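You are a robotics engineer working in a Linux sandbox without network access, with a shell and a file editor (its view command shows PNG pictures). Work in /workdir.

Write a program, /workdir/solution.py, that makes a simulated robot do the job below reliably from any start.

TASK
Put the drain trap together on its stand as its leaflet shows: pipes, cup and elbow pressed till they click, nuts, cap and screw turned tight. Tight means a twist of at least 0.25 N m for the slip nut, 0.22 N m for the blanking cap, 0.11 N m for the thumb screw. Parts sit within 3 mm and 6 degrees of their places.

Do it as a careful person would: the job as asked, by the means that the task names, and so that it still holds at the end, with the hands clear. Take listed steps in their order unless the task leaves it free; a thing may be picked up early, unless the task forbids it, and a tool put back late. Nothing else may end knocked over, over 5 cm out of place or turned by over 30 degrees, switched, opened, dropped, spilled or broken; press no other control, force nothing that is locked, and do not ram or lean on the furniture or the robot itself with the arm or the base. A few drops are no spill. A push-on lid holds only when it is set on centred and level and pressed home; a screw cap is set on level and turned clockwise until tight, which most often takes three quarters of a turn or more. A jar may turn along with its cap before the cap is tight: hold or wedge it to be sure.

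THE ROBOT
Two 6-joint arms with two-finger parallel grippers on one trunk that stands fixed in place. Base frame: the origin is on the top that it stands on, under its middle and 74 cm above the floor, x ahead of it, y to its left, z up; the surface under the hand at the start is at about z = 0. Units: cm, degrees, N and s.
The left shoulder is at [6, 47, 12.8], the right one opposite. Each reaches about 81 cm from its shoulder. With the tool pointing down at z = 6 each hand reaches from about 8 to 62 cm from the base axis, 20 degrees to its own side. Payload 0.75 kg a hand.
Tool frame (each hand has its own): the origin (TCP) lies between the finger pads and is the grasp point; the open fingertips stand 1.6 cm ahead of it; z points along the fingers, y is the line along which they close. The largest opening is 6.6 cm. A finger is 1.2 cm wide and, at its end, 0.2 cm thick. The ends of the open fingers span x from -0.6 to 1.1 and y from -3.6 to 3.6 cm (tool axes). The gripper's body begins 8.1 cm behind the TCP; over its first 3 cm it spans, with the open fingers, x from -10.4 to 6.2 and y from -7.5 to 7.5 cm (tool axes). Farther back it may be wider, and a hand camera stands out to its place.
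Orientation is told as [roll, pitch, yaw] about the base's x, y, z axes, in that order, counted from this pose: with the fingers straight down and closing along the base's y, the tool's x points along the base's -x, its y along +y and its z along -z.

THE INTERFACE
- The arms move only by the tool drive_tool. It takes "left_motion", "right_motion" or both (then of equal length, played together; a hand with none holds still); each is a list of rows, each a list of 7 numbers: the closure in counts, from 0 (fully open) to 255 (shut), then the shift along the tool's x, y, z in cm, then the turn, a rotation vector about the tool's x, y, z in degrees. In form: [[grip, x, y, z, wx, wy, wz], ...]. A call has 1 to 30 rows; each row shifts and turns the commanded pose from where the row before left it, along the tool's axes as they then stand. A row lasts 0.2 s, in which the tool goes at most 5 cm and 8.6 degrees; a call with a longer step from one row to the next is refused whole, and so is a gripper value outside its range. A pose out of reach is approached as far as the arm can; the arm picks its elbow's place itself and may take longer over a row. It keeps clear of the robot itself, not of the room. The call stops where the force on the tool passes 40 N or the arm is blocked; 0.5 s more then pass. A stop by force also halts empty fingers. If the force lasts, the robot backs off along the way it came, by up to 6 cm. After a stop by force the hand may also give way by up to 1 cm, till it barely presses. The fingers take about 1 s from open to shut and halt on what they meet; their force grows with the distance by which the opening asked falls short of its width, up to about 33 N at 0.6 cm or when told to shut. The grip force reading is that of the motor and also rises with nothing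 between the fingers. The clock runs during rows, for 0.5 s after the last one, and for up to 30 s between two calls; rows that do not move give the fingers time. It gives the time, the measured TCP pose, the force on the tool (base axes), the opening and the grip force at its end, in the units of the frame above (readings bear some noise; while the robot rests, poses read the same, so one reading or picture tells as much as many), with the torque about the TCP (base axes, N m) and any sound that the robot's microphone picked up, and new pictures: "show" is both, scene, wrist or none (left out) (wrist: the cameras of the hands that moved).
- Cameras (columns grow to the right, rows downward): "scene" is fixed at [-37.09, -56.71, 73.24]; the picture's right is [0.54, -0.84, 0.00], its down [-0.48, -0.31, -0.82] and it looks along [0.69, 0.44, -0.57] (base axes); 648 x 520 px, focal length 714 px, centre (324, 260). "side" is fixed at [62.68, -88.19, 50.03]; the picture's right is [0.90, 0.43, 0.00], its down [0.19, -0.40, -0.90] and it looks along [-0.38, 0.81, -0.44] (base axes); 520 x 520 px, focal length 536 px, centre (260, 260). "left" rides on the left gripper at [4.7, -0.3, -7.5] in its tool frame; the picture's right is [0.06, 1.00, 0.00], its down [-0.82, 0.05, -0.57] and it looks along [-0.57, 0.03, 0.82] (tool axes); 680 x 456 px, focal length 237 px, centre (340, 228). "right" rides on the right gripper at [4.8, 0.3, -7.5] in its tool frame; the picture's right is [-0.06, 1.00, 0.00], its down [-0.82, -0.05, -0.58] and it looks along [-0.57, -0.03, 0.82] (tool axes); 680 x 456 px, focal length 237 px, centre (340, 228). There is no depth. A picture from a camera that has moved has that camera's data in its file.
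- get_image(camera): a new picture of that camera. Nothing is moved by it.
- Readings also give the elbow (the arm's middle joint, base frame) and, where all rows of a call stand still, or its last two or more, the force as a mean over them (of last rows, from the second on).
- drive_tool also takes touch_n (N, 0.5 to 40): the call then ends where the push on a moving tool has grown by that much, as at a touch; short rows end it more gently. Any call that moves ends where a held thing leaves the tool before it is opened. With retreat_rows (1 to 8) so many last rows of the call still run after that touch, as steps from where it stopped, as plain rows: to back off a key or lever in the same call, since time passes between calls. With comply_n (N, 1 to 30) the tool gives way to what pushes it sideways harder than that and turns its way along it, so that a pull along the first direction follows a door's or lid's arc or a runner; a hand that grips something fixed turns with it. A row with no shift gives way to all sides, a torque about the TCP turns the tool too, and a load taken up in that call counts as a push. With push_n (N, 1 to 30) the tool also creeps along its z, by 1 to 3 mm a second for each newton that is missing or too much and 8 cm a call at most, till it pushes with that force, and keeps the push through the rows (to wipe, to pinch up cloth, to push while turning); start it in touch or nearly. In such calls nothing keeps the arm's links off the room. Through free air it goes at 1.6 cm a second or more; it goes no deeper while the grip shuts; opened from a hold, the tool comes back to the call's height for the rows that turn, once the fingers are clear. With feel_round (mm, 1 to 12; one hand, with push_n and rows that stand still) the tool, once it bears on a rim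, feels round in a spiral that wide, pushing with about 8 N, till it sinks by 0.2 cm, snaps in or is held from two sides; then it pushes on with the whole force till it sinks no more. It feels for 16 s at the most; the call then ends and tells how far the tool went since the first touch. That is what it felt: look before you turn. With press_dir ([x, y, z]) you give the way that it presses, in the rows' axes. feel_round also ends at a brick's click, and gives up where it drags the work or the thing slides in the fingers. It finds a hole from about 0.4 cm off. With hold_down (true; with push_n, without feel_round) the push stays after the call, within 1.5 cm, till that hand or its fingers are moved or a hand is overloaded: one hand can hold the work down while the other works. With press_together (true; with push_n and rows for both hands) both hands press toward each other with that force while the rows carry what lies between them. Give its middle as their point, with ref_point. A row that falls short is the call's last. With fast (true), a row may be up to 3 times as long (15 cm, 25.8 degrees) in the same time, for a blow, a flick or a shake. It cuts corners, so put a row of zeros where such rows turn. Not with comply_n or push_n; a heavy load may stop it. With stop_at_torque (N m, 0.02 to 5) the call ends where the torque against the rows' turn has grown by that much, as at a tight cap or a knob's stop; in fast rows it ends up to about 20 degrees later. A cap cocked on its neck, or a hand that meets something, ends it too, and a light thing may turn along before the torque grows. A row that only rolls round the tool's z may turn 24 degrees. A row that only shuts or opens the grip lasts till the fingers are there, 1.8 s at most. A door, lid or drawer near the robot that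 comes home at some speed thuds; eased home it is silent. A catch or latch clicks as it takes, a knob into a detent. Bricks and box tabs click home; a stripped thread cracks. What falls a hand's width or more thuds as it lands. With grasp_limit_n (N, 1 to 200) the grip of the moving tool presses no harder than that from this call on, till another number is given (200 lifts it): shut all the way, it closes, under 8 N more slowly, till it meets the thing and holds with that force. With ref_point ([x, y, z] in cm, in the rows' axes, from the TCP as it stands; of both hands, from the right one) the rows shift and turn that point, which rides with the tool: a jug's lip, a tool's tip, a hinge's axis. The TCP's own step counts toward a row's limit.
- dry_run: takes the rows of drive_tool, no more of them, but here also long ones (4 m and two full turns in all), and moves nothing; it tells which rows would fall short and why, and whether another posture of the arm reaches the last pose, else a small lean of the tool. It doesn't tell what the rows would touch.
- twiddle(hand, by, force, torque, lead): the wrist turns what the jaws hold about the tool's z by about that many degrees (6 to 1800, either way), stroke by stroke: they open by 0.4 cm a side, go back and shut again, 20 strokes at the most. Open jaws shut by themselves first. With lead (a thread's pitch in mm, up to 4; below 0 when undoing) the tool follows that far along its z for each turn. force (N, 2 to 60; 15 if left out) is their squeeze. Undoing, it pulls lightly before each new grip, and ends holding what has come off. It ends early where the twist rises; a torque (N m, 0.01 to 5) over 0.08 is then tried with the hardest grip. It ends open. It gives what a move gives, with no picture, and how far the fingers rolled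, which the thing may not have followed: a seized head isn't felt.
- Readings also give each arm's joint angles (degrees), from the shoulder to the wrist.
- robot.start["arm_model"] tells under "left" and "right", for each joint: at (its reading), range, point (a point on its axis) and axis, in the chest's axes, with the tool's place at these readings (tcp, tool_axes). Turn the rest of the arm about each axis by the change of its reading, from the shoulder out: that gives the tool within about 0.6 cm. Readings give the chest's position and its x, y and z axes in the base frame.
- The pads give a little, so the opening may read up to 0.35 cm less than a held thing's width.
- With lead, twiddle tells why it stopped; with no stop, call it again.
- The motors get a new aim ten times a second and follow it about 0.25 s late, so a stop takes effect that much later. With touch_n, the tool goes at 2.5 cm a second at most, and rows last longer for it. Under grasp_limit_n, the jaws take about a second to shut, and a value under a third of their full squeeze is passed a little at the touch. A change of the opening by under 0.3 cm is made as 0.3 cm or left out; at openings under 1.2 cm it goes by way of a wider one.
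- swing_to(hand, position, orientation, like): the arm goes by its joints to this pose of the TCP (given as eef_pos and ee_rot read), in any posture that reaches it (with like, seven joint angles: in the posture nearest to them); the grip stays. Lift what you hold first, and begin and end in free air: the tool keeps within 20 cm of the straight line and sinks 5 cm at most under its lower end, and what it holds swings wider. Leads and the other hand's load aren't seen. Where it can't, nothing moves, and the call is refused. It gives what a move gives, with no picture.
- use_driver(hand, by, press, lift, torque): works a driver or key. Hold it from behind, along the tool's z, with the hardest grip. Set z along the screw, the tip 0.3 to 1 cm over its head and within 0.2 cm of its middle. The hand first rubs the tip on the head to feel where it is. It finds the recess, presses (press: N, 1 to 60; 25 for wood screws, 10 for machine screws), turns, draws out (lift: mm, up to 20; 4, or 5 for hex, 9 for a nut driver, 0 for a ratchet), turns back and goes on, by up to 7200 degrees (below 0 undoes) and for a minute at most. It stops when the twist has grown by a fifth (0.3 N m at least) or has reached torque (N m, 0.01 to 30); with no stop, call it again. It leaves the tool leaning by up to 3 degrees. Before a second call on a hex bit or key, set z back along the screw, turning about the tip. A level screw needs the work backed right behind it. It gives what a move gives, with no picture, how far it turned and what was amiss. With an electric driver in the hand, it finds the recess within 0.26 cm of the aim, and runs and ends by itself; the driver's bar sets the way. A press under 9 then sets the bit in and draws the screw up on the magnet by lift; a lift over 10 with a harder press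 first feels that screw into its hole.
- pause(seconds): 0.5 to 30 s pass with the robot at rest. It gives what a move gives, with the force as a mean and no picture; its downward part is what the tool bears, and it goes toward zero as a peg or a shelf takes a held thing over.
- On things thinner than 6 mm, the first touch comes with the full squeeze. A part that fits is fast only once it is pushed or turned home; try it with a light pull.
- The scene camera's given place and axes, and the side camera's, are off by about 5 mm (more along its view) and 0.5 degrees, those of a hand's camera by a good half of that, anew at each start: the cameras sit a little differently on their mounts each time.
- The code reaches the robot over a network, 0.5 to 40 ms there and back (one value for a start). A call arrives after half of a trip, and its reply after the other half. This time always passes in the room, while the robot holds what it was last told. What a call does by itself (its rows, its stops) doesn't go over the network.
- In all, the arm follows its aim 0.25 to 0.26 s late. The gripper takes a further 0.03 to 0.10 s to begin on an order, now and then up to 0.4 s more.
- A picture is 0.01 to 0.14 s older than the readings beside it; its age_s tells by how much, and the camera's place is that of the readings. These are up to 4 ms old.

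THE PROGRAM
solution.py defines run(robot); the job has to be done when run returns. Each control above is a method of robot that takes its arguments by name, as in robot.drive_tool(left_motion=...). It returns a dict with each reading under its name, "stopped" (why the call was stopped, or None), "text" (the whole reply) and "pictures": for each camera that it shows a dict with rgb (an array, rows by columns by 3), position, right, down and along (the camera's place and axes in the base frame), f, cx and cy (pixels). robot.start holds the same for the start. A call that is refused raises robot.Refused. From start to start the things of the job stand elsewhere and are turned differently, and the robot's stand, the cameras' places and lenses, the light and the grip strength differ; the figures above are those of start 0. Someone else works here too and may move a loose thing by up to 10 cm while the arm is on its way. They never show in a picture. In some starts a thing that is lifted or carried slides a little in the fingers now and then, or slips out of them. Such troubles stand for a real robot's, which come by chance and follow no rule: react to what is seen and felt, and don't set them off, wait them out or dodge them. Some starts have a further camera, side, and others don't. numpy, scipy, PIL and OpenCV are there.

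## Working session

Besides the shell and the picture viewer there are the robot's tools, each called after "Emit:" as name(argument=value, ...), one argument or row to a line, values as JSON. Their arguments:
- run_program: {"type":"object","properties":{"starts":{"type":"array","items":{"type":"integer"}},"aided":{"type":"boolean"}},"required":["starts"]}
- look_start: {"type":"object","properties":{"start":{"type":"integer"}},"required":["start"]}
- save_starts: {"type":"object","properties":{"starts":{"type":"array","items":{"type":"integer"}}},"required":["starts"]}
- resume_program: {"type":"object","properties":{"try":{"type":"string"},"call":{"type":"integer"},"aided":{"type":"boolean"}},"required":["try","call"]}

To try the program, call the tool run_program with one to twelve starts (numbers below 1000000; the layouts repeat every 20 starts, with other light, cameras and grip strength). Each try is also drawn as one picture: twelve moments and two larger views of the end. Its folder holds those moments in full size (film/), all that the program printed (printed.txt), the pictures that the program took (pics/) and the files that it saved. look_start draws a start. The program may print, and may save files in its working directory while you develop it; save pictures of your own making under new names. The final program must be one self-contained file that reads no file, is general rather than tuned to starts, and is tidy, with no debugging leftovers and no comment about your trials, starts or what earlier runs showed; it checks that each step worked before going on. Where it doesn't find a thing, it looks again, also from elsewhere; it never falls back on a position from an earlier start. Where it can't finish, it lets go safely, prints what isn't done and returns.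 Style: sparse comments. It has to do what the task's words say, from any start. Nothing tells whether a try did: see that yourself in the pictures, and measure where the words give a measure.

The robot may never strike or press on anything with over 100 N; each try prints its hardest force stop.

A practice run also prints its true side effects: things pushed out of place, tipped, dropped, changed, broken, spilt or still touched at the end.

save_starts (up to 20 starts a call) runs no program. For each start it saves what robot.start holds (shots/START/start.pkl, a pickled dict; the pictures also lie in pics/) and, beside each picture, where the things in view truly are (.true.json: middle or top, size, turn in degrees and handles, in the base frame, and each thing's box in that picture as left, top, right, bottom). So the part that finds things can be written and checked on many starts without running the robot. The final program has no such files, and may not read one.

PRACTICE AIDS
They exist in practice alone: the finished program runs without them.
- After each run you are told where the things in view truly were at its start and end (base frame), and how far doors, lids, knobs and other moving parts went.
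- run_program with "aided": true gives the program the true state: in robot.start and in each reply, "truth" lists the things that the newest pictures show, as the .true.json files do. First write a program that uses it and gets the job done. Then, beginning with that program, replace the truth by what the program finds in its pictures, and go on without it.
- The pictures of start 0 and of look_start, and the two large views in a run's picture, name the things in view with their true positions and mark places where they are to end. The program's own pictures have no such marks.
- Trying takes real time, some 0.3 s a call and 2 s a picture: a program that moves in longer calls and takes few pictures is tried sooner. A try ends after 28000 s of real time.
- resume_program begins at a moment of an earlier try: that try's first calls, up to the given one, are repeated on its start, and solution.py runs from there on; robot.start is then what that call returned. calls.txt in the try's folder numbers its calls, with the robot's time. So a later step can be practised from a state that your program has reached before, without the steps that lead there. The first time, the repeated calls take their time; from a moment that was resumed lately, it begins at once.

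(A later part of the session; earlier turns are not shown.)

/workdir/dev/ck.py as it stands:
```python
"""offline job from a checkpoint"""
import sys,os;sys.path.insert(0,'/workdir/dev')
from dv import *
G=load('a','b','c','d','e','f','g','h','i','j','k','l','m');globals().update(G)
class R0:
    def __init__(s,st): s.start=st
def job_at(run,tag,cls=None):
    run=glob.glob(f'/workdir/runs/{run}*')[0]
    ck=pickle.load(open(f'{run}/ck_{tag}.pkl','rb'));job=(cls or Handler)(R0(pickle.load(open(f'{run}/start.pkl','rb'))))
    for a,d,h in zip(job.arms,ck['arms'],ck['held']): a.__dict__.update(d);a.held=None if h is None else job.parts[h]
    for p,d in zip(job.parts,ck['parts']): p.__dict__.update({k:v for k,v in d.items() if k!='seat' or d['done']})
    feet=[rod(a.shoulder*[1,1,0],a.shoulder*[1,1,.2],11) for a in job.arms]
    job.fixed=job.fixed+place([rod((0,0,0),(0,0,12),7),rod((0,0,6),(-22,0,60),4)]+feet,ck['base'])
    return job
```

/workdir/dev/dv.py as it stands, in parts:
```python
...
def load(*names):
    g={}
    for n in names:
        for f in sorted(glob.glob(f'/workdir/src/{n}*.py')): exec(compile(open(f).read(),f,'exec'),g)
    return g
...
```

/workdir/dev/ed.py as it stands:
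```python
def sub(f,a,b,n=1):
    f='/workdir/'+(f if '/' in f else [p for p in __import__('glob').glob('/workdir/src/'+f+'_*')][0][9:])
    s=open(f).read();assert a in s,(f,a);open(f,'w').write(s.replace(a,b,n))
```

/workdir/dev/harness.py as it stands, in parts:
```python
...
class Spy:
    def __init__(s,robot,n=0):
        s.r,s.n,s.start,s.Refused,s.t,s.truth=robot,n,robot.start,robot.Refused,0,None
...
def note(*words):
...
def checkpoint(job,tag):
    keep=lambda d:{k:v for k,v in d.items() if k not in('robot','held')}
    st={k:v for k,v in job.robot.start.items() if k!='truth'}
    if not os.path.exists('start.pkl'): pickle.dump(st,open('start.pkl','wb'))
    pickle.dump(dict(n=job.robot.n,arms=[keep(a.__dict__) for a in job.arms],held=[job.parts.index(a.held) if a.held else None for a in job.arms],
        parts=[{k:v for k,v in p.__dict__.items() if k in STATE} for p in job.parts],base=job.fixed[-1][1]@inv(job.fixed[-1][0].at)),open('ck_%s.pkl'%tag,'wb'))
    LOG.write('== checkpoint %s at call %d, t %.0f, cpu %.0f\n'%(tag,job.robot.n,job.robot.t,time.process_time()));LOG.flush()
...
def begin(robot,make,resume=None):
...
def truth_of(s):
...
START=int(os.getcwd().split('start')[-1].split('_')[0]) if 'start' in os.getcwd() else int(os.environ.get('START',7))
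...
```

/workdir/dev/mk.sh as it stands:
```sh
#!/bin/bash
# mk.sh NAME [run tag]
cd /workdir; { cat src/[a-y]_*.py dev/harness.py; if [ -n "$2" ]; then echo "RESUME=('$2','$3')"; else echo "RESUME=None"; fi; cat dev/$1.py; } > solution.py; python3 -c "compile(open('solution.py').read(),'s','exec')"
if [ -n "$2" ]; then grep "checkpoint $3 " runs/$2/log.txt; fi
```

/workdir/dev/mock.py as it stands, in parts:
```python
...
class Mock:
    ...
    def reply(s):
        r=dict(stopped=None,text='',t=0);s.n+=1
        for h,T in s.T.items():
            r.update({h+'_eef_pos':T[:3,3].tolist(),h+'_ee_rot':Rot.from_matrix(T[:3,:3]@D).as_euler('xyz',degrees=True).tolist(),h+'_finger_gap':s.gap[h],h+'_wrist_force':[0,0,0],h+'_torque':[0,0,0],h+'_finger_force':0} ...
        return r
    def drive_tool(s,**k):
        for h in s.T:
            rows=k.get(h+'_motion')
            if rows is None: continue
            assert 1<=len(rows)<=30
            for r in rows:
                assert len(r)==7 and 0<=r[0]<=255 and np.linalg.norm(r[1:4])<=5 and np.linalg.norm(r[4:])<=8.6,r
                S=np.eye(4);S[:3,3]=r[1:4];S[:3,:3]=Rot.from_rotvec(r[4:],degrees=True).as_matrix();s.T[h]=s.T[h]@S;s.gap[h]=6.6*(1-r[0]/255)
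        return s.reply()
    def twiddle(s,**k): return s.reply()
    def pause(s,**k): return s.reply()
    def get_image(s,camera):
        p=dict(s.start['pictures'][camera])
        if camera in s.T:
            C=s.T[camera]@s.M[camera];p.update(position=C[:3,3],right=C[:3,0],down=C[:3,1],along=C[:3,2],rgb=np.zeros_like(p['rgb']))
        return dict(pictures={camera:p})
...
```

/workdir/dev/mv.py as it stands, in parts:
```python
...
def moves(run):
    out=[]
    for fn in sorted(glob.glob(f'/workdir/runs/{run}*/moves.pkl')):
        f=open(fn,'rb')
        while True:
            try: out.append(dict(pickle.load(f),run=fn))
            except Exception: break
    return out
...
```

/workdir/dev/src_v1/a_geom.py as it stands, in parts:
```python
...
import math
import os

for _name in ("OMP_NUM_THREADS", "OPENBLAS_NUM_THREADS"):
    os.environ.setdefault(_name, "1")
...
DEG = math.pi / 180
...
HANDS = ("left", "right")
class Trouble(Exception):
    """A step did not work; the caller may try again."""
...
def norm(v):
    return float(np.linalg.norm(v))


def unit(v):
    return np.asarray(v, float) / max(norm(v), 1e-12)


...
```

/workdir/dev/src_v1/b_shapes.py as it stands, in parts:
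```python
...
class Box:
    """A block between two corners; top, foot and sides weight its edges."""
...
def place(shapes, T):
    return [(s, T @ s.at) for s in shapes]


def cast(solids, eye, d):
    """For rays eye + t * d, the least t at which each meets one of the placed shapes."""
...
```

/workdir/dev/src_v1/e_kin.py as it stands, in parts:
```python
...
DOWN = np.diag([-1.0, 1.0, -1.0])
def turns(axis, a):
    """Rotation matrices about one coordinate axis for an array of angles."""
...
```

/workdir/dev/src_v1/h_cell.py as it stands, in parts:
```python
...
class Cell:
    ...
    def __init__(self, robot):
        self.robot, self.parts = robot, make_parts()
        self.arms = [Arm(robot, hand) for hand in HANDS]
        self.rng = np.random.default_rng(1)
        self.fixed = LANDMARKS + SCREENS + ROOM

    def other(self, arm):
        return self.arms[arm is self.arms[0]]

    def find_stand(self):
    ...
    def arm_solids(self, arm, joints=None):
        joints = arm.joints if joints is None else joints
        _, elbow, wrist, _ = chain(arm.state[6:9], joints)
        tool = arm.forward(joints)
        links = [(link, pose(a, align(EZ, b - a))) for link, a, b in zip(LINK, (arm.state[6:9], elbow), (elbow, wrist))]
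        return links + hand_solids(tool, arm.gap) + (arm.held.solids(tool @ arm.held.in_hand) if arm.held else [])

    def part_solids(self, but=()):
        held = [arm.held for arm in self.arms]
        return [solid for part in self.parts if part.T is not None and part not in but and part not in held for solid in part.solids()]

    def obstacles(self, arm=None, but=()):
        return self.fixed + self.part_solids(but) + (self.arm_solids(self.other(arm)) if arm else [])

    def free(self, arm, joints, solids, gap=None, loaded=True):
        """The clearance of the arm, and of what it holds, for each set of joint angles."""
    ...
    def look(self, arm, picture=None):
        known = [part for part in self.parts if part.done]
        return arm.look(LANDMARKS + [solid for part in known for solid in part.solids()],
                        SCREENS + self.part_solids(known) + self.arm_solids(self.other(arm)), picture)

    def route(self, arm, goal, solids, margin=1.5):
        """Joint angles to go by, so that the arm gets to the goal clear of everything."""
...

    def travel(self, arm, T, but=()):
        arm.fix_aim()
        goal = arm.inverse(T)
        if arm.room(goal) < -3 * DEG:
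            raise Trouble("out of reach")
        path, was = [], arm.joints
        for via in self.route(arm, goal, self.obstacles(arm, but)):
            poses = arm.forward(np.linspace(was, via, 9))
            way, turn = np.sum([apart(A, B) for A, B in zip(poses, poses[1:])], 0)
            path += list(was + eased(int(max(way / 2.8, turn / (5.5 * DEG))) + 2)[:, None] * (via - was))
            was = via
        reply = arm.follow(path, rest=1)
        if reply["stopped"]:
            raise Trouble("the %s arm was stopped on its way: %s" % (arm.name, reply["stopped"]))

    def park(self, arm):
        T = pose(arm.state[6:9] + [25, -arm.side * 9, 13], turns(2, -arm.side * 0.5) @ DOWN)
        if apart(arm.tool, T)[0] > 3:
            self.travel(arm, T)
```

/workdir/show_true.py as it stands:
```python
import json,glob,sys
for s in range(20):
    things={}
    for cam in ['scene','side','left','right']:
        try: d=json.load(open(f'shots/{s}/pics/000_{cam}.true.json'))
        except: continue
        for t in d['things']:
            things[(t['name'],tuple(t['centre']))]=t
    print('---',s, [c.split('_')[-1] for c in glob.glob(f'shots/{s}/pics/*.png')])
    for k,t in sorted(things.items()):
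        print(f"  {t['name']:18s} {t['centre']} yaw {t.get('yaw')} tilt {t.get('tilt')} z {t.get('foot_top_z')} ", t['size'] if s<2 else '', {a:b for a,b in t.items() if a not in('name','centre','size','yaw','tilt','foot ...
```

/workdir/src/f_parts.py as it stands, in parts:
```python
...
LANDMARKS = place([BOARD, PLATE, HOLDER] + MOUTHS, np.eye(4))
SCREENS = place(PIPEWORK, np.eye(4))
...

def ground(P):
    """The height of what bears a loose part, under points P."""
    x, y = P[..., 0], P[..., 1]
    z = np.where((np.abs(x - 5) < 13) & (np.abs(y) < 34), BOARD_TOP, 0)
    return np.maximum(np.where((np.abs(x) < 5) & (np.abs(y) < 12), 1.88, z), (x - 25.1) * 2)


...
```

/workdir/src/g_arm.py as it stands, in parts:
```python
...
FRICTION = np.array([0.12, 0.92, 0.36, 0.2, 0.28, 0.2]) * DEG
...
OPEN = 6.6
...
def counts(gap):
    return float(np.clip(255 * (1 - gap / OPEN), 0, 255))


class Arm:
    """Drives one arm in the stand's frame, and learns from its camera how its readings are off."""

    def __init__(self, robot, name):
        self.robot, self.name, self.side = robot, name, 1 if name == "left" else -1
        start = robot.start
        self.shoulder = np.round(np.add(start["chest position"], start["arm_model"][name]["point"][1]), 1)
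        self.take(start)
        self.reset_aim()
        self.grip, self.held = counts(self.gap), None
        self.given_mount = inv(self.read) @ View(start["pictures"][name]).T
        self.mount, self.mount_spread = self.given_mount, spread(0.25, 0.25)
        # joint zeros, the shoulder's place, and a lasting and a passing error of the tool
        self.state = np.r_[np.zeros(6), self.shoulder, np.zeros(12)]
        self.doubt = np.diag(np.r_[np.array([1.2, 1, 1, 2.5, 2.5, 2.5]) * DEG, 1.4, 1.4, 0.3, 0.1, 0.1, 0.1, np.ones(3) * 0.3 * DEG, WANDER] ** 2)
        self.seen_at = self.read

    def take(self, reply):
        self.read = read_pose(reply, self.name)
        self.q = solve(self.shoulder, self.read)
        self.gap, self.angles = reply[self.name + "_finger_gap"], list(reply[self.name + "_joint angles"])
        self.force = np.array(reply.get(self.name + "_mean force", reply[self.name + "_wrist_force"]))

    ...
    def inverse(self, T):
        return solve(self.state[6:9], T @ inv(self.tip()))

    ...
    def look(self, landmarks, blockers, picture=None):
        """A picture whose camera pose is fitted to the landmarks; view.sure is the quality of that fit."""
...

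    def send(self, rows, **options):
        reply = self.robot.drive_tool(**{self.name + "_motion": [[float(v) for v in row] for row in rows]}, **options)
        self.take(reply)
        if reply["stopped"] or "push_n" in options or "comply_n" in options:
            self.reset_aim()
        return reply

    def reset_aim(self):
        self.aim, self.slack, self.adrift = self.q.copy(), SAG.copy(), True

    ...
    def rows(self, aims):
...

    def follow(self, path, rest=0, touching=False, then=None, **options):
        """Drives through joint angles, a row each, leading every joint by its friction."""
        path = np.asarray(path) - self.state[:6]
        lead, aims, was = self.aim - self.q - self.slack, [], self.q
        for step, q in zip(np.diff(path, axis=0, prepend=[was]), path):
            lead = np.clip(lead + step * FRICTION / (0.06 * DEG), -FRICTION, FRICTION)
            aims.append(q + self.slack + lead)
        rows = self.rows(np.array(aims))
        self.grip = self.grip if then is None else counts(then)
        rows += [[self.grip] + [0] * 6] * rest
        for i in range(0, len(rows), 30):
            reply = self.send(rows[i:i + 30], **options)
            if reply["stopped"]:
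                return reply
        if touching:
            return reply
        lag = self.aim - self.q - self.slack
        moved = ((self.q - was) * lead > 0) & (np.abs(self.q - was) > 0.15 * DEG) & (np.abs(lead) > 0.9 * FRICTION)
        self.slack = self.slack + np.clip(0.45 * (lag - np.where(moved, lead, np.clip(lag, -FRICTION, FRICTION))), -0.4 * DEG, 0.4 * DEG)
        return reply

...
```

```bash
cd /workdir; cat dev/mvs.py; python3 dev/sv.py 031 689,691,693,695 0.55; python3 - <<'EOF'
import sys;sys.path.insert(0,'/workdir/dev')
from ck import *
f=open('/workdir/runs/031_start7/moves.pkl','rb')
np.set_printoptions(precision=2,suppress=True,linewidth=200)
while True:
    try:e=pickle.load(f)
    except: break
    print(e['arm'],e['n'],len(e['path']),'goal',e['path'][-1]/DEG,'err',(e['q1']-e['path'][-1])/DEG,e['force'],e['stopped'])
EOF
```

```text
"""mvs.py RUN tag from to: logged moves"""
import sys;sys.path.insert(0,'/workdir/dev')
from ck import *
run,tag,a0,a1=sys.argv[1:5]
f=open(glob.glob(f'/workdir/runs/{run}*/moves.pkl')[0],'rb');job=job_at(run,tag)
while True:
    try:e=pickle.load(f)
    except Exception:break
    if int(a0)<=e['n']<=int(a1):
        a=job.arms[e['arm']=='right'];T=a.forward(e['q1']+a.state[:6]);P=a.forward(e['path'][-1]+a.state[:6])
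        print(e['n'],e['arm'],T[:3,3].round(2),'off',(T[:3,3]-P[:3,3]).round(2),'z',T[:3,2].round(2),'y',T[:3,1].round(2),'F',e['force'].round(0),'lag',((e['aim1']-e['q1'])/DEG).round(1),'stop' if e['stopped'] else '')
right 677 39 goal [39.33 35.38 69.34 -5.71 59.85  6.19] err [ 0.05  1.24 -0.08 -0.29  0.4   0.37] [0.9 0.5 3.3] None
right 680 4 goal [39.39 38.07 70.75 -6.   54.57  6.46] err [-0.05  0.99 -0.    0.48  0.05 -0.43] [1.5 1.8 2.5] None
right 682 3 goal [39.39 40.58 70.8  -6.28 51.09  6.92] err [ 0.02 -0.32  0.15 -0.32 -0.06  0.39] [-0.6 -1.3  7. ] None
right 683 2 goal [39.39 40.58 70.8  -6.28 51.09  6.92] err [-0.14 -0.07 -0.19  0.26  0.05 -0.42] [-7.1 -6.2  5. ] None
right 684 2 goal [39.39 40.58 70.8  -6.28 51.09  6.92] err [-0.05 -0.06  0.04 -0.25 -0.41  0.41] [-2.9 -4.2  8. ] None
right 685 2 goal [39.39 40.58 70.8  -6.28 51.09  6.92] err [-0.05 -0.01 -0.09 -0.23 -0.24  0.38] [-0.1 -2.3  4.1] None
right 687 6 goal [39.65 37.59 67.29 -5.96 57.52  6.88] err [-0.09  1.15  0.6   0.39 -0.08 -0.44] [ 0.  -0.5 -5.5] None
right 689 20 goal [ 43.15  39.51  69.07  41.2   52.07 -94.58] err [-0.01  0.31  0.07 -0.3  -0.08 -0.16] [ 1.5 -0.2  1.9] None
left 691 15 goal [-27.6   30.11  92.95 -71.13  62.81  27.9 ] err [ 0.1   2.01  0.69  0.06 -0.68  0.63] [-6.4  4.4  1.6] None
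left 693 5 goal [-30.57  33.38  91.08 -74.57  60.78  30.37] err [ 0.09  1.61  0.3   0.24 -0.28  0.29] [-6.9  6.   2.1] None
left 695 4 goal [-32.79  36.88  87.7  -75.93  60.4   30.93] err [ 1.33  1.68  0.19  0.23 -0.14  0.75] [-7.  14.7  0.7] None
```

```bash
cd /workdir; cp -r src dev/src_v2; cat dev/dv.py; python3 show_true.py | head -30; grep -h "heard" runs/02[0-9]*/log.txt | cut -c1-260 | head
```

```text
import pickle,json,glob,sys,time
import numpy as np,cv2
from scipy.spatial.transform import Rotation as Rot
np.set_printoptions(precision=3,suppress=True,linewidth=170)
def load(*names):
    g={}
    for n in names:
        for f in sorted(glob.glob(f'/workdir/src/{n}*.py')): exec(compile(open(f).read(),f,'exec'),g)
    return g
def tool_read(r,h):
    T=np.eye(4);T[:3,:3]=Rot.from_euler('xyz',r[h+'_ee_rot'],degrees=True).as_matrix()@np.diag([-1.,1,-1]);T[:3,3]=r[h+'_eef_pos'];return T
def draw(view,sets,scale=2,crop=None,gamma=1):
    im=view.rgb
    if gamma!=1: im=(255*(im/255.)**gamma).astype(np.uint8)
    x0,y0,x1,y1=crop or (0,0,im.shape[1],im.shape[0])
    x0,y0,x1,y1=map(int,(x0,y0,x1,y1))
    im=cv2.copyMakeBorder(im,400,400,400,400,cv2.BORDER_CONSTANT)[y0+400:y1+400,x0+400:x1+400]
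    im=cv2.resize(im,None,fx=scale,fy=scale,interpolation=cv2.INTER_CUBIC)
    cols=[(0,255,0),(255,0,255),(255,0,0),(0,255,255),(255,255,0)]
    for i,X in enumerate(sets):
        if len(X)==0: continue
        uv=(view.project(X)[0]+0.5-[x0,y0])*scale-0.5
        for u,v in uv:
            if abs(u)<1e4 and abs(v)<1e4: cv2.circle(im,(int(round(u*8)),int(round(v*8))),7,cols[i%5],-1,cv2.LINE_8,3)
    return im
def sheet(ims,out,cols=3,labels=None):
    h=max(i.shape[0] for i in ims);w=max(i.shape[1] for i in ims)
    W=np.zeros((h*((len(ims)+cols-1)//cols),w*min(cols,len(ims)),3),np.uint8)
    for k,im in enumerate(ims):
        y,x=(k//cols)*h,(k%cols)*w;W[y:y+im.shape[0],x:x+im.shape[1]]=im
        if labels:
            cv2.putText(W,str(labels[k]),(x+3,y+13),0,0.45,(0,0,0),3);cv2.putText(W,str(labels[k]),(x+3,y+13),0,0.45,(255,255,0),1)
    cv2.imwrite(out,W[...,::-1])
def mount_of(g,r,h):
    M=g['inv'](tool_read(r,h))@g['View'](r['pictures'][h]).T
    v=g['View'](r['pictures'][h],M);v.gap=r[h+'_finger_gap']
    f=g['search']([v],g['finger_edges'],np.eye(4),g['spread'](0.25,0.25))
    return g['inv'](f.T)@M
def hough(views,Ts,rs,zs,n=48):
    """mean edge evidence for circles (r,z) about the z axis of Ts"""
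    acc=np.zeros((len(zs),len(rs)));cnt=np.zeros_like(acc)
    th=np.arange(n)*2*np.pi/n
    Z,R,TH=np.meshgrid(zs,rs,th,indexing='ij')
    X=np.stack([R*np.cos(TH),R*np.sin(TH),Z],-1).reshape(-1,3);t=np.stack([-np.sin(TH),np.cos(TH),0*Z],-1).reshape(-1,3)
    for v,T in zip(views,Ts):
        Xw=X@T[:3,:3].T+T[:3,3];uv,dep=v.project(Xw);u2=v.project(Xw+1e-3*t@T[:3,:3].T)[0]-uv
        nn=np.c_[-u2[:,1],u2[:,0]]/(np.linalg.norm(u2,axis=1)[:,None]+1e-12)
        def g(o):
            at=(uv+o*nn).astype(np.float32).reshape(len(zs),-1,2)
            J=cv2.remap(v.tensor(),at,None,cv2.INTER_LINEAR).reshape(-1,3)
            a=J[:,0]*nn[:,0]**2+2*J[:,1]*nn[:,0]*nn[:,1]+J[:,2]*nn[:,1]**2
            return a,J
        a,J=g(0);s=np.maximum(3*a-2*(J[:,0]+J[:,2]),0);s=s/(s+25)*np.clip(a/(np.maximum(g(-1)[0],g(1)[0])+1e-3),0,1.3)**2
        ok=(v.look_up(v.free,uv)>0)&(dep>2)
        acc+=(s*ok).reshape(len(zs),len(rs),n).mean(2);cnt+=ok.reshape(len(zs),len(rs),n).mean(2)
    return acc/np.maximum(cnt,1e-6)
def show_map(H,rs,zs,px=100,outline=None):
    im=cv2.applyColorMap((255*np.clip((H-np.percentile(H,30))/(H.max()-np.percentile(H,30)),0,1)).astype(np.uint8),cv2.COLORMAP_INFERNO)[::-1,:,::-1]
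    k=px*(rs[1]-rs[0]);im=cv2.resize(np.ascontiguousarray(im),None,fx=k,fy=k,interpolation=cv2.INTER_LINEAR)
    to=lambda r,z:(int((r-rs[0])*px+k/2),int((zs[-1]-z)*px+k/2))
    for z in np.arange(np.ceil(zs[0]*2)/2,zs[-1],.5): cv2.putText(im,'%.1f'%z,to(rs[0],z-.04),0,.4,(255,255,255));cv2.line(im,to(rs[0]+.3,z),to(rs[0]+.4,z),(255,255,255))
    for r in np.arange(np.ceil(rs[0]*2)/2,rs[-1],.5): cv2.line(im,to(r,zs[0]),to(r,zs[0]+.1),(255,255,255));cv2.putText(im,'%.1f'%r,to(r-.1,zs[0]+.13),0,.4,(255,255,255))
    if outline is not None: cv2.polylines(im,[np.array([to(*p[:2]) for p in outline])],True,(0,255,0),1)
    return im
def hpeaks(H,rs,zs,k=8):
    m=(H==cv2.dilate(H,np.ones((7,5))));i,j=np.nonzero(m);o=np.argsort(-H[i,j])[:k]
    return [(round(float(rs[j[a]]),2),round(float(zs[i[a]]),2),round(float(H[i[a],j[a]]),2)) for a in o]
def total_score(make,P,items,sig=.8):
    sh=make(P);a=b=0
    for v,T,blk in items:
        X,t,w=v.edges([(s,T@s.at) for s in sh],blk,4.)
        if not len(X): continue
        uv,n,_=v.lines(X,t,T[:3,3]);o,s=v.peaks(uv,n,3)
        a+=(s*np.exp(-.5*(o/sig)**2)).max(1)@w-.3*w.sum();b+=w.sum()
    return a,b
def tune(make,P,items,keys,steps=(.08,.04,.02)):
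    for st in steps:
        for k in keys:
            xs=P[k]+st*np.arange(-2,3);ys=[total_score(make,{**P,k:x},items)[0] for x in xs]
            P[k]=round(float(xs[int(np.argmax(ys))]),3)
    a,b=total_score(make,P,items);return a/b+.3
def view_of(G,e):
    v=G['View'](dict(rgb=e['rgb'],f=e['f'],cx=e['c'][0]+.5,cy=e['c'][1]+.5),e['T']);v.free=e['free'];v.e=e;return v
def truth_of(s):
    """true things of a layout in the stand frame"""
    out=[]
    for f in glob.glob(f'/workdir/shots/{s%20}/pics/*.true.json'):
        j=json.load(open(f))
        for t in (j if isinstance(j,list) else j['things']):
            if not any(o['name']==t['name'] and o['centre']==t['centre'] for o in out): out.append(t)
    by={t['name']:np.array(t['centre']) for t in out}
    c=(by['waste gasket']-[-3.5,20,0] if 'waste gasket' in by else by['trap stand'])*[1,1,0]
    return [dict(t,centre=np.array(t['centre'])-c) for t in out],c
def true_pose(G,part,t,az=None):
    """a rough pose from a truth entry; the azimuth of a tilt is unknown"""
    import math
    return G['pose'](t['centre'],G['turns'](2,math.radians(t['yaw'] if az is None else az))@G['turns'](1,math.radians(t['tilt']))@G['turns'](2,math.pi/2*(len(part.spins)==1)))
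--- 0 ['scene.png', 'left.png', 'right.png', 'side.png']
  blanking cap       [47.3, 0.3, 1.0] yaw 134.0 tilt 0 z [0.0, 1.9]  [3.6, 3.6, 1.9] 
  branch washer      [23.8, -25.5, 2.0] yaw -90.0 tilt 0 z [1.8, 2.2]  [2.5, 2.5, 0.4] 
  long pipe          [35.7, -2.6, 2.5] yaw -34.0 tilt 90 z [0.9, 4.0]  [3.1, 3.1, 8.2] 
  outlet elbow       [36.3, -31.3, 2.6] yaw 111.0 tilt 90 z [0.5, 4.6]  [5.0, 3.5, 4.6] 
  pipe seal          [23.8, -33.5, 2.1] yaw -90.0 tilt 0 z [1.8, 2.4]  [4.0, 4.0, 0.6] 
  pipe seal          [23.8, 22.5, 2.1] yaw -90.0 tilt 0 z [1.8, 2.4]  [4.0, 4.0, 0.6] 
  short pipe         [41.0, -20.2, 2.4] yaw 111.0 tilt 90 z [0.9, 4.0]  [3.1, 3.1, 6.2] 
  slip nut           [26.9, 29.7, 1.6] yaw -83.0 tilt 15 z [-0.1, 3.3]  [5.0, 5.0, 2.0] 
  slip nut           [37.6, -43.5, 1.0] yaw 170.0 tilt 0 z [0.0, 2.0]  [5.0, 5.0, 2.0] 
  strainer dome      [48.9, -24.4, 1.4] yaw -94.0 tilt 89 z [0.0, 2.9]  [2.9, 2.9, 3.8] 
  thumb screw        [41.5, 5.9, 1.8] yaw 85.0 tilt 90 z [0.9, 2.7]  [1.8, 1.8, 4.1] 
  trap parts board   [32.3, -5.5, 1.1] yaw -90.0 tilt 0 z [0.0, 2.2]  [68.0, 26.0, 2.2] 
  trap stand         [27.3, -5.5, 5.9] yaw -90.0 tilt 0 z [0.9, 10.9]  [24.0, 10.0, 10.0] 
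  waste cup          [51.1, 24.2, 3.2] yaw -47.0 tilt 123 z [-0.9, 7.3]  [5.2, 5.2, 4.2] 
  waste flange       [32.3, 14.5, 1.7] yaw -90.0 tilt 0 z [0.9, 2.5]  [5.6, 5.6, 1.6] 
  waste gasket       [23.8, 14.5, 2.0] yaw -90.0 tilt 0 z [1.8, 2.2]  [5.6, 5.6, 0.4] 
--- 1 ['scene.png', 'left.png', 'right.png', 'side.png']
  blanking cap       [49.6, -21.6, 1.9] yaw 12.0 tilt 0 z [0.9, 2.8]  [3.6, 3.6, 1.9] 
  branch washer      [28.8, -25.5, 2.0] yaw -90.0 tilt 0 z [1.8, 2.2]  [2.5, 2.5, 0.4] 
  long pipe          [53.8, 8.9, 1.5] yaw -93.0 tilt 90 z [0.0, 3.1]  [3.1, 3.1, 8.2] 
  outlet elbow       [44.7, -41.1, 2.1] yaw -172.0 tilt 75 z [-1.0, 5.1]  [5.0, 3.5, 4.6] 
  pipe seal          [28.8, -33.5, 2.1] yaw -90.0 tilt 0 z [1.8, 2.4]  [4.0, 4.0, 0.6] 
  pipe seal          [28.8, 22.5, 2.1] yaw -90.0 tilt 0 z [1.8, 2.4]  [4.0, 4.0, 0.6] 
  short pipe         [52.5, -15.2, 1.9] yaw 0.0 tilt 102 z [-0.4, 4.3]  [3.1, 3.1, 6.2] 
  slip nut           [39.5, 26.4, 1.9] yaw 143.0 tilt 0 z [0.9, 2.9]  [5.0, 5.0, 2.0] 
  slip nut           [49.0, -31.9, 1.9] yaw 40.0 tilt 0 z [0.9, 2.9]  [5.0, 5.0, 2.0] 
  strainer dome      [37.2, -20.4, 2.8] yaw 83.0 tilt 0 z [0.9, 4.7]  [2.9, 2.9, 3.8] 
  thumb screw        [36.2, 9.3, 1.8] yaw 138.0 tilt 90 z [0.7, 2.8]  [1.8, 1.8, 4.1] 
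  trap parts board   [37.3, -5.5, 1.1] yaw -90.0 tilt 0 z [0.0, 2.2]  [68.0, 26.0, 2.2] 
   #313 t436 drive_tool : heard: pop
   #454 t665 drive_tool {'push_n': 8, 'feel_round': 3}: the right tool went since the first touch: [-0.01, -0.02, -1.42] | heard: pop | stopped in row 10 (right hand): it sank and bears again, or is held from two sides
   #556 t876 drive_tool {'push_n': 30, 'feel_round': 3}: the left tool went since the first touch: [-0.06, -0.03, -0.2] | heard: snap | stopped in row 10 (left hand): it sank and bears again, or is held from two sides
   #612 t974 drive_tool {'push_n': 20, 'feel_round': 3}: the right tool went since the first touch: [0.08, -0.16, -0.35] | heard: snap | stopped in row 10 (right hand): it sank and bears again, or is held from two sidesTraceback (most recent call last):
  File "/workdir/show_true.py", line 11, in <module>
    print(f"  {t['name']:18s} {t['centre']} yaw {t.get('yaw')} tilt {t.get('tilt')} z {t.get('foot_top_z')} ", t['size'] if s<2 else '', {a:b for a,b in t.items() if a not in('name','centre','size','yaw','tilt','foot_top_z','box')} or '')
    ~~~~~^^^^^^^^^^^^^^^^^^^^^^^^^^^^^^^^^^^^^^^^^^^^^^^^^^^^^^^^^^^^^^^^^^^^^^^^^^^^^^^^^^^^^^^^^^^^^^^^^^^^^^^^^^^^^^^^^^^^^^^^^^^^^^^^^^^^^^^^^^^^^^^^^^^^^^^^^^^^^^^^^^^^^^^^^^^^^^^^^^^^^^^^^^^^^^^^^^^^^^^^^^^^^^^^^^^^^^^^^^^^^^^^^^^^^
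BrokenPipeError: [Errno 32] Broken pipe
```

```bash
cd /workdir; cat > /tmp/e.py <<'EOF'
import sys;sys.path.insert(0,'/workdir/dev')
from ed import *
sub('g','''        self.grip, self.held = counts(self.gap), None
''','''        self.grip, self.held, self.sounds = counts(self.gap), None, sounds
''')
sub('g','def __init__(self, robot, name):','def __init__(self, robot, name, sounds):')
sub('g','''        self.take(reply)
        if reply["stopped"] or "push_n" in options or "comply_n" in options:
            self.reset_aim()
''','''        self.take(reply)
        self.sounds += re.findall(r"snap|pop|thud|crack", " ".join(re.findall(r"heard: (.*)", reply["text"])))
        if reply["stopped"] or "push_n" in options or "comply_n" in options:
            self.reset_aim()
''')
sub('a','import os\n','import os\nimport re\n')
sub('g','touching=False, then=None, **options','touching=False, **options')
sub('g','''        rows = self.rows(np.array(aims))
        self.grip = self.grip if then is None else counts(then)
        rows += [[self.grip] + [0] * 6] * rest
''','''        rows = self.rows(np.array(aims)) + [[self.grip] + [0] * 6] * rest
''')
sub('g','''        self.slack = self.slack + np.clip(0.45 * (lag - np.where(moved, lead, np.clip(lag, -FRICTION, FRICTION))), -0.4 * DEG, 0.4 * DEG)
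''','''        amiss = lag - np.where(moved, lead, np.clip(lag, -FRICTION, FRICTION))
        self.slack = self.slack + np.clip(np.where(np.abs(amiss) > FRICTION, 0.8, 0.45) * amiss, -1.5 * DEG, 1.5 * DEG)
''')
sub('g','''    def send(''','''    def loosen(self):
        """Allows for the stand's having been pushed or turned a little."""
        B = np.zeros((len(self.state), 3))
        B[6, 0] = B[7, 1] = 0.12
        B[[0, 6, 7], 2] = np.array([1, -self.state[7], self.state[6]]) * 0.3 * DEG
        self.doubt = self.doubt + B @ B.T

    def send(''')
sub('h','self.arms = [Arm(robot, hand) for hand in HANDS]','self.sounds, self.views, self.landmarks = [], [], LANDMARKS\n        self.arms = [Arm(robot, hand, self.sounds) for hand in HANDS]')
sub('h','''        return arm.look(LANDMARKS + [solid for part in known for solid in part.solids()],
                        SCREENS + self.part_solids(known) + self.arm_solids(self.other(arm)), picture)
''','''        others = self.arm_solids(self.other(arm))
        view = arm.look(self.landmarks + [solid for part in known for solid in part.solids()], SCREENS + self.part_solids(known) + others, picture)
        view.hidden_by = others
        return view
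''')
sub('h','''    def travel(self, arm, T, but=()):''','''    def travel(self, arm, T, but=(), more=()):''')
sub('h','self.route(arm, goal, self.obstacles(arm, but)):','self.route(arm, goal, self.obstacles(arm, but) + list(more)):')
sub('h','''    def park(self, arm):''','''    def sight(self, point, distance, ahead=(12, 42), unlike=(), more=(), arms=None):
        """A picture of a point from about that distance, by the empty hand that gets the best view of it."""
        count, best = 900, (np.inf,)
        solids, screens = self.obstacles() + list(more), LANDMARKS + SCREENS + self.part_solids([p for p in self.parts if not p.done])
        for arm in arms or [arm for arm in self.arms if not arm.held]:
            a, b, tilt, forward = (self.rng.uniform(*span, count) * DEG for span in ((-180, 180), (-180, 180), (0, 40), ahead))
            tools = np.tile(np.eye(4), (count, 1, 1))
            tools[:, :3, :3] = R = turns(2, a) @ turns(1, tilt) @ turns(2, b) @ DOWN
            rays = R[:, :, 2] * np.cos(forward)[:, None] - R[:, :, 0] * np.sin(forward)[:, None]
            far = distance * self.rng.uniform(1, 1.7, count)
            tools[:, :3, 3] = point - far[:, None] * rays - R @ arm.mount[:3, 3]
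            joints = arm.inverse(tools)
            room = np.minimum(arm.room(joints), joints[:, 4] - 0.3)
            cost = (3 * np.log(far / distance) + 3 * (np.arccos(-rays[:, 2]) - 0.5) ** 2 + np.exp(-np.maximum(room, 0) / (8 * DEG))
                    + 0.35 * np.linalg.norm((joints - arm.joints) * [2, 2, 2, 1, 1, 0.6], axis=1))
            for view in unlike:
                cost += np.exp((rays @ unit(point - view.eye) - 1) / 0.1)
            cost[room < 2 * DEG] = np.inf
            spots = point + np.array([(0, 0, 0), (2, 2, 0), (2, -2, 0), (-2, 2, 0), (-2, -2, 0)]) * distance / 15
            for k in np.argsort(cost)[:150]:
                if cost[k] < best[0] and self.free(arm, joints[k:k + 1], solids, OPEN)[0] > 1.7:
                    eye = point - far[k] * rays[k]
                    value = cost[k] + 0.7 * (cast(screens, eye, spots - eye) < 0.8).sum()
                    if value < best[0]:
                        best = value, arm, tools[k]
        if len(best) == 1:
            raise Trouble("no hand gets a view")
        _, arm, T = best
        if not self.other(arm).held:
            self.park(self.other(arm), more)
        arm.grip = 0
        self.travel(arm, T, more=more)
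        return self.look(arm)

    def park(self, arm, more=()):''')
sub('h','''            self.travel(arm, T)
''','''            self.travel(arm, T, more=more)
''')
sub('f','''def ground(P):''','''UNSEEN = place([Box((-9, -46, 0), (27, 46, 6.5)), Box((-4, -12, 0), (4, 12, 13))], np.eye(4))


def ground(P):''')
EOF
python3 /tmp/e.py
cat > dev/x9.py <<'EOF'

@guarded
def run(robot):
    job=begin(robot,Fitter)
    job.find_stand()
    for arm in job.arms: job.park(arm,UNSEEN)
    for arm in job.arms:
        for y in (8,22,36):
            for x in ((4,17) if y!=22 else (17,4)):
                v=job.sight(np.array([x,y*arm.side,1.5]),22,(36,48),more=UNSEEN,arms=[arm]);note('survey',arm.name,v,v.eye)
    checkpoint(job,'surveyed')
    tr=sorted([t for t in truth_of(START)[0] if t['name'] in [p.name for p in job.parts if p.T is None]],key=lambda t:t['centre'][1])
    for t in tr:
        v=job.sight(t['centre'],14,more=UNSEEN);note('close',t['name'],v,v.eye)
    for arm in job.arms: job.park(arm,UNSEEN)
    p=job.robot.get_image(camera='scene')['pictures']['scene'];pickle.dump((p,job.robot.truth),open('scene.pkl','wb'))
    checkpoint(job,'end')
EOF
sed -i "s/if k not in('robot','held')/if k not in('robot','held','sounds')/" dev/harness.py
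sed -i "s/r.update({h+'_eef_pos'/r.update({h+'_joint angles':[0]*7,h+'_eef_pos'/; s/    def twiddle/    def swing_to(s,hand,position,orientation,like=None):\n        s.T[hand]=np.eye(4);s.T[hand][:3,:3]=Rot.from_euler('xyz',orientation,degrees=True).as_matrix()@D;s.T[hand][:3,3]=position;return s.reply()\n    def twiddle/; s/and np.linalg.norm(r\[4:\])<=8.6/and np.linalg.norm(r[4:])<=(8.6 if any(r[1:6]) else 24)/" dev/mock.py
dev/mk.sh x9; for s in 0 7; do START=$s python3 dev/mock.py $s; cut -c1-100 /tmp/mock/log.txt; done
```

```text
<run_path>.Trouble: no hand gets a view
calls 17
   #1 t0 swing_to : 
   #2 t0 drive_tool : 
   #3 t0 swing_to : 
   #4 t0 drive_tool : 
   #5 t0 drive_tool : 
#6 survey left sure 0.00 [ 3.78 20.88 19.06]
   #7 t0 drive_tool : 
#8 survey left sure 0.00 [16.46 21.93 19.33]
   #9 t0 drive_tool : 
#10 survey left sure 0.00 [22.15 29.43 23.  ]
   #11 t0 drive_tool : 
#12 survey left sure 0.00 [17.6  22.16 17.53]
   #13 t0 drive_tool : 
#14 survey left sure 0.00 [15.64 43.12 20.03]
   #15 t0 drive_tool : 
#16 survey left sure 0.00 [12.98 48.31 19.69]
   #17 t0 drive_tool : 
   #18 t0 drive_tool : 
#19 survey right sure 0.00 [  3.63 -19.91  18.93]
   #20 t0 drive_tool : 
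#21 survey right sure 0.00 [  9.26 -15.91  21.02]
   #22 t0 drive_tool : 
#23 survey right sure 0.00 [  4.36 -22.54  21.78]
   #24 t0 drive_tool : 
#25 survey right sure 0.00 [ -5.11 -19.22  21.51]
   #26 t0 drive_tool : 
#27 survey right sure 0.00 [ -5.09 -30.76  21.17]
   #28 t0 drive_tool : 
#29 survey right sure 0.00 [  8.57 -29.58  19.86]
== checkpoint surveyed at call 29, t 0, cpu 2
Traceback (most recent call last):
  File "/workdir/solution.py", line 1578, in run
    try: f(robot)
         ~^^^^^^^
  File "/workdir/solution.py", line 1595, in run
    v=job.sight(t['centre'],14,more=UNSEEN);note('close',t['name'],v,v.eye)
  File "/workdir/solution.py", line 1078, in sight
    raise Trouble("no hand gets a view")
<run_path>.Trouble: no hand gets a view
calls 29
   #1 t0 swing_to : 
   #2 t0 drive_tool : 
   #3 t0 swing_to : 
   #4 t0 drive_tool : 
   #5 t0 drive_tool : 
#6 survey left sure 0.00 [ 3.77 20.89 18.97]
   #7 t0 drive_tool : 
#8 survey left sure 0.00 [16.46 21.96 19.3 ]
   #9 t0 drive_tool : 
#10 survey left sure 0.00 [22.14 29.41 23.13]
   #11 t0 drive_tool : 
#12 survey left sure 0.00 [17.62 22.12 17.42]
   #13 t0 drive_tool : 
#14 survey left sure 0.00 [15.63 43.12 20.16]
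   #15 t0 drive_tool : 
#16 survey left sure 0.00 [12.98 48.32 19.71]
   #17 t0 drive_tool : 
   #18 t0 drive_tool : 
#19 survey right sure 0.00 [  3.8  -19.7   19.11]
   #20 t0 drive_tool : 
#21 survey right sure 0.00 [  9.15 -16.03  20.76]
   #22 t0 drive_tool : 
#23 survey right sure 0.00 [  4.22 -22.63  21.7 ]
   #24 t0 drive_tool : 
#25 survey right sure 0.00 [ -5.14 -19.23  21.5 ]
   #26 t0 drive_tool : 
#27 survey right sure 0.00 [ -5.1  -30.78  21.17]
   #28 t0 drive_tool : 
#29 survey right sure 0.00 [  4.31 -30.89  18.06]
== checkpoint surveyed at call 29, t 0, cpu 2
   #30 t0 drive_tool : 
#31 close slip nut sure 0.00 [  2.88 -30.2   18.68]
   #32 t0 drive_tool : 
#33 close outlet elbow sure 0.00 [ 15.36 -32.    16.77]
   #34 t0 drive_tool : 
#35 close blanking cap sure 0.00 [ 12.31 -23.43  18.85]
   #36 t0 drive_tool : 
#37 close strainer dome sure 0.00 [  8.28 -13.67  16.69]
   #38 t0 drive_tool : 
#39 close thumb screw sure 0.00 [ 13.86 -10.65  17.21]
   #40 t0 drive_tool : 
#41 close waste flange sure 0.00 [ 5.49  0.62 17.86]
   #42 t0 drive_tool : 
#43 close short pipe sure 0.00 [ 5.92  0.52 19.22]
   #44 t0 drive_tool : 
#45 close long pipe sure 0.00 [15.61  0.97 15.95]
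   #46 t0 drive_tool : 
   #47 t0 drive_tool : 
#48 close waste cup sure 0.00 [16.7  28.95 16.15]
   #49 t0 drive_tool : 
#50 close slip nut sure 0.00 [ 6.92 42.61 16.93]
   #51 t0 drive_tool : 
== checkpoint end at call 52, t 0, cpu 3
```

```bash
cd /workdir; cat > /tmp/e.py <<'EOF'
import sys;sys.path.insert(0,'/workdir/dev')
from ed import *
sub('h','''            for k in np.argsort(cost)[:150]:
                if cost[k] < best[0] and''','''            for k in np.argsort(cost):
                if cost[k] < best[0] and''')
sub('h','''            cost[room < 2 * DEG] = np.inf
''','''            cost[(room < 2 * DEG) | (tools[:, 2, 3] < 6)] = np.inf
''')
sub('h','far = distance * self.rng.uniform(1, 1.7, count)','far = distance * (1 + self.rng.uniform(0, 1, count) ** 2)')
EOF
python3 /tmp/e.py; dev/mk.sh x9; for s in $(seq 0 19); do START=$s python3 dev/mock.py $s; done 2>&1 | tr '\n' ' '
```

```text
calls 30 calls 30 calls 30 calls 30 calls 30 calls 31 calls 31 calls 30 calls 30 calls 30 calls 31 calls 30 calls 30 calls 30 calls 32 calls 30 calls 30 calls 30 calls 31 calls 30 
```

```bash
cd /workdir; START=0 python3 dev/mock.py 0; tail -12 /tmp/mock/log.txt | cut -c1-150
```

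```text
calls 30
#42 close blanking cap sure 0.00 [18.72  1.38 19.15]
   #43 t0 drive_tool : 
   #44 t0 drive_tool : 
#45 close thumb screw sure 0.00 [10.25 18.64 16.26]
   #46 t0 drive_tool : 
#47 close waste flange sure 0.00 [ 9.95 26.25 18.5 ]
   #48 t0 drive_tool : 
#49 close waste cup sure 0.00 [19.93 34.3  16.46]
   #50 t0 drive_tool : 
#51 close slip nut sure 0.00 [ 6.75 38.03 19.62]
   #52 t0 drive_tool : 
== checkpoint end at call 53, t 0, cpu 4
```

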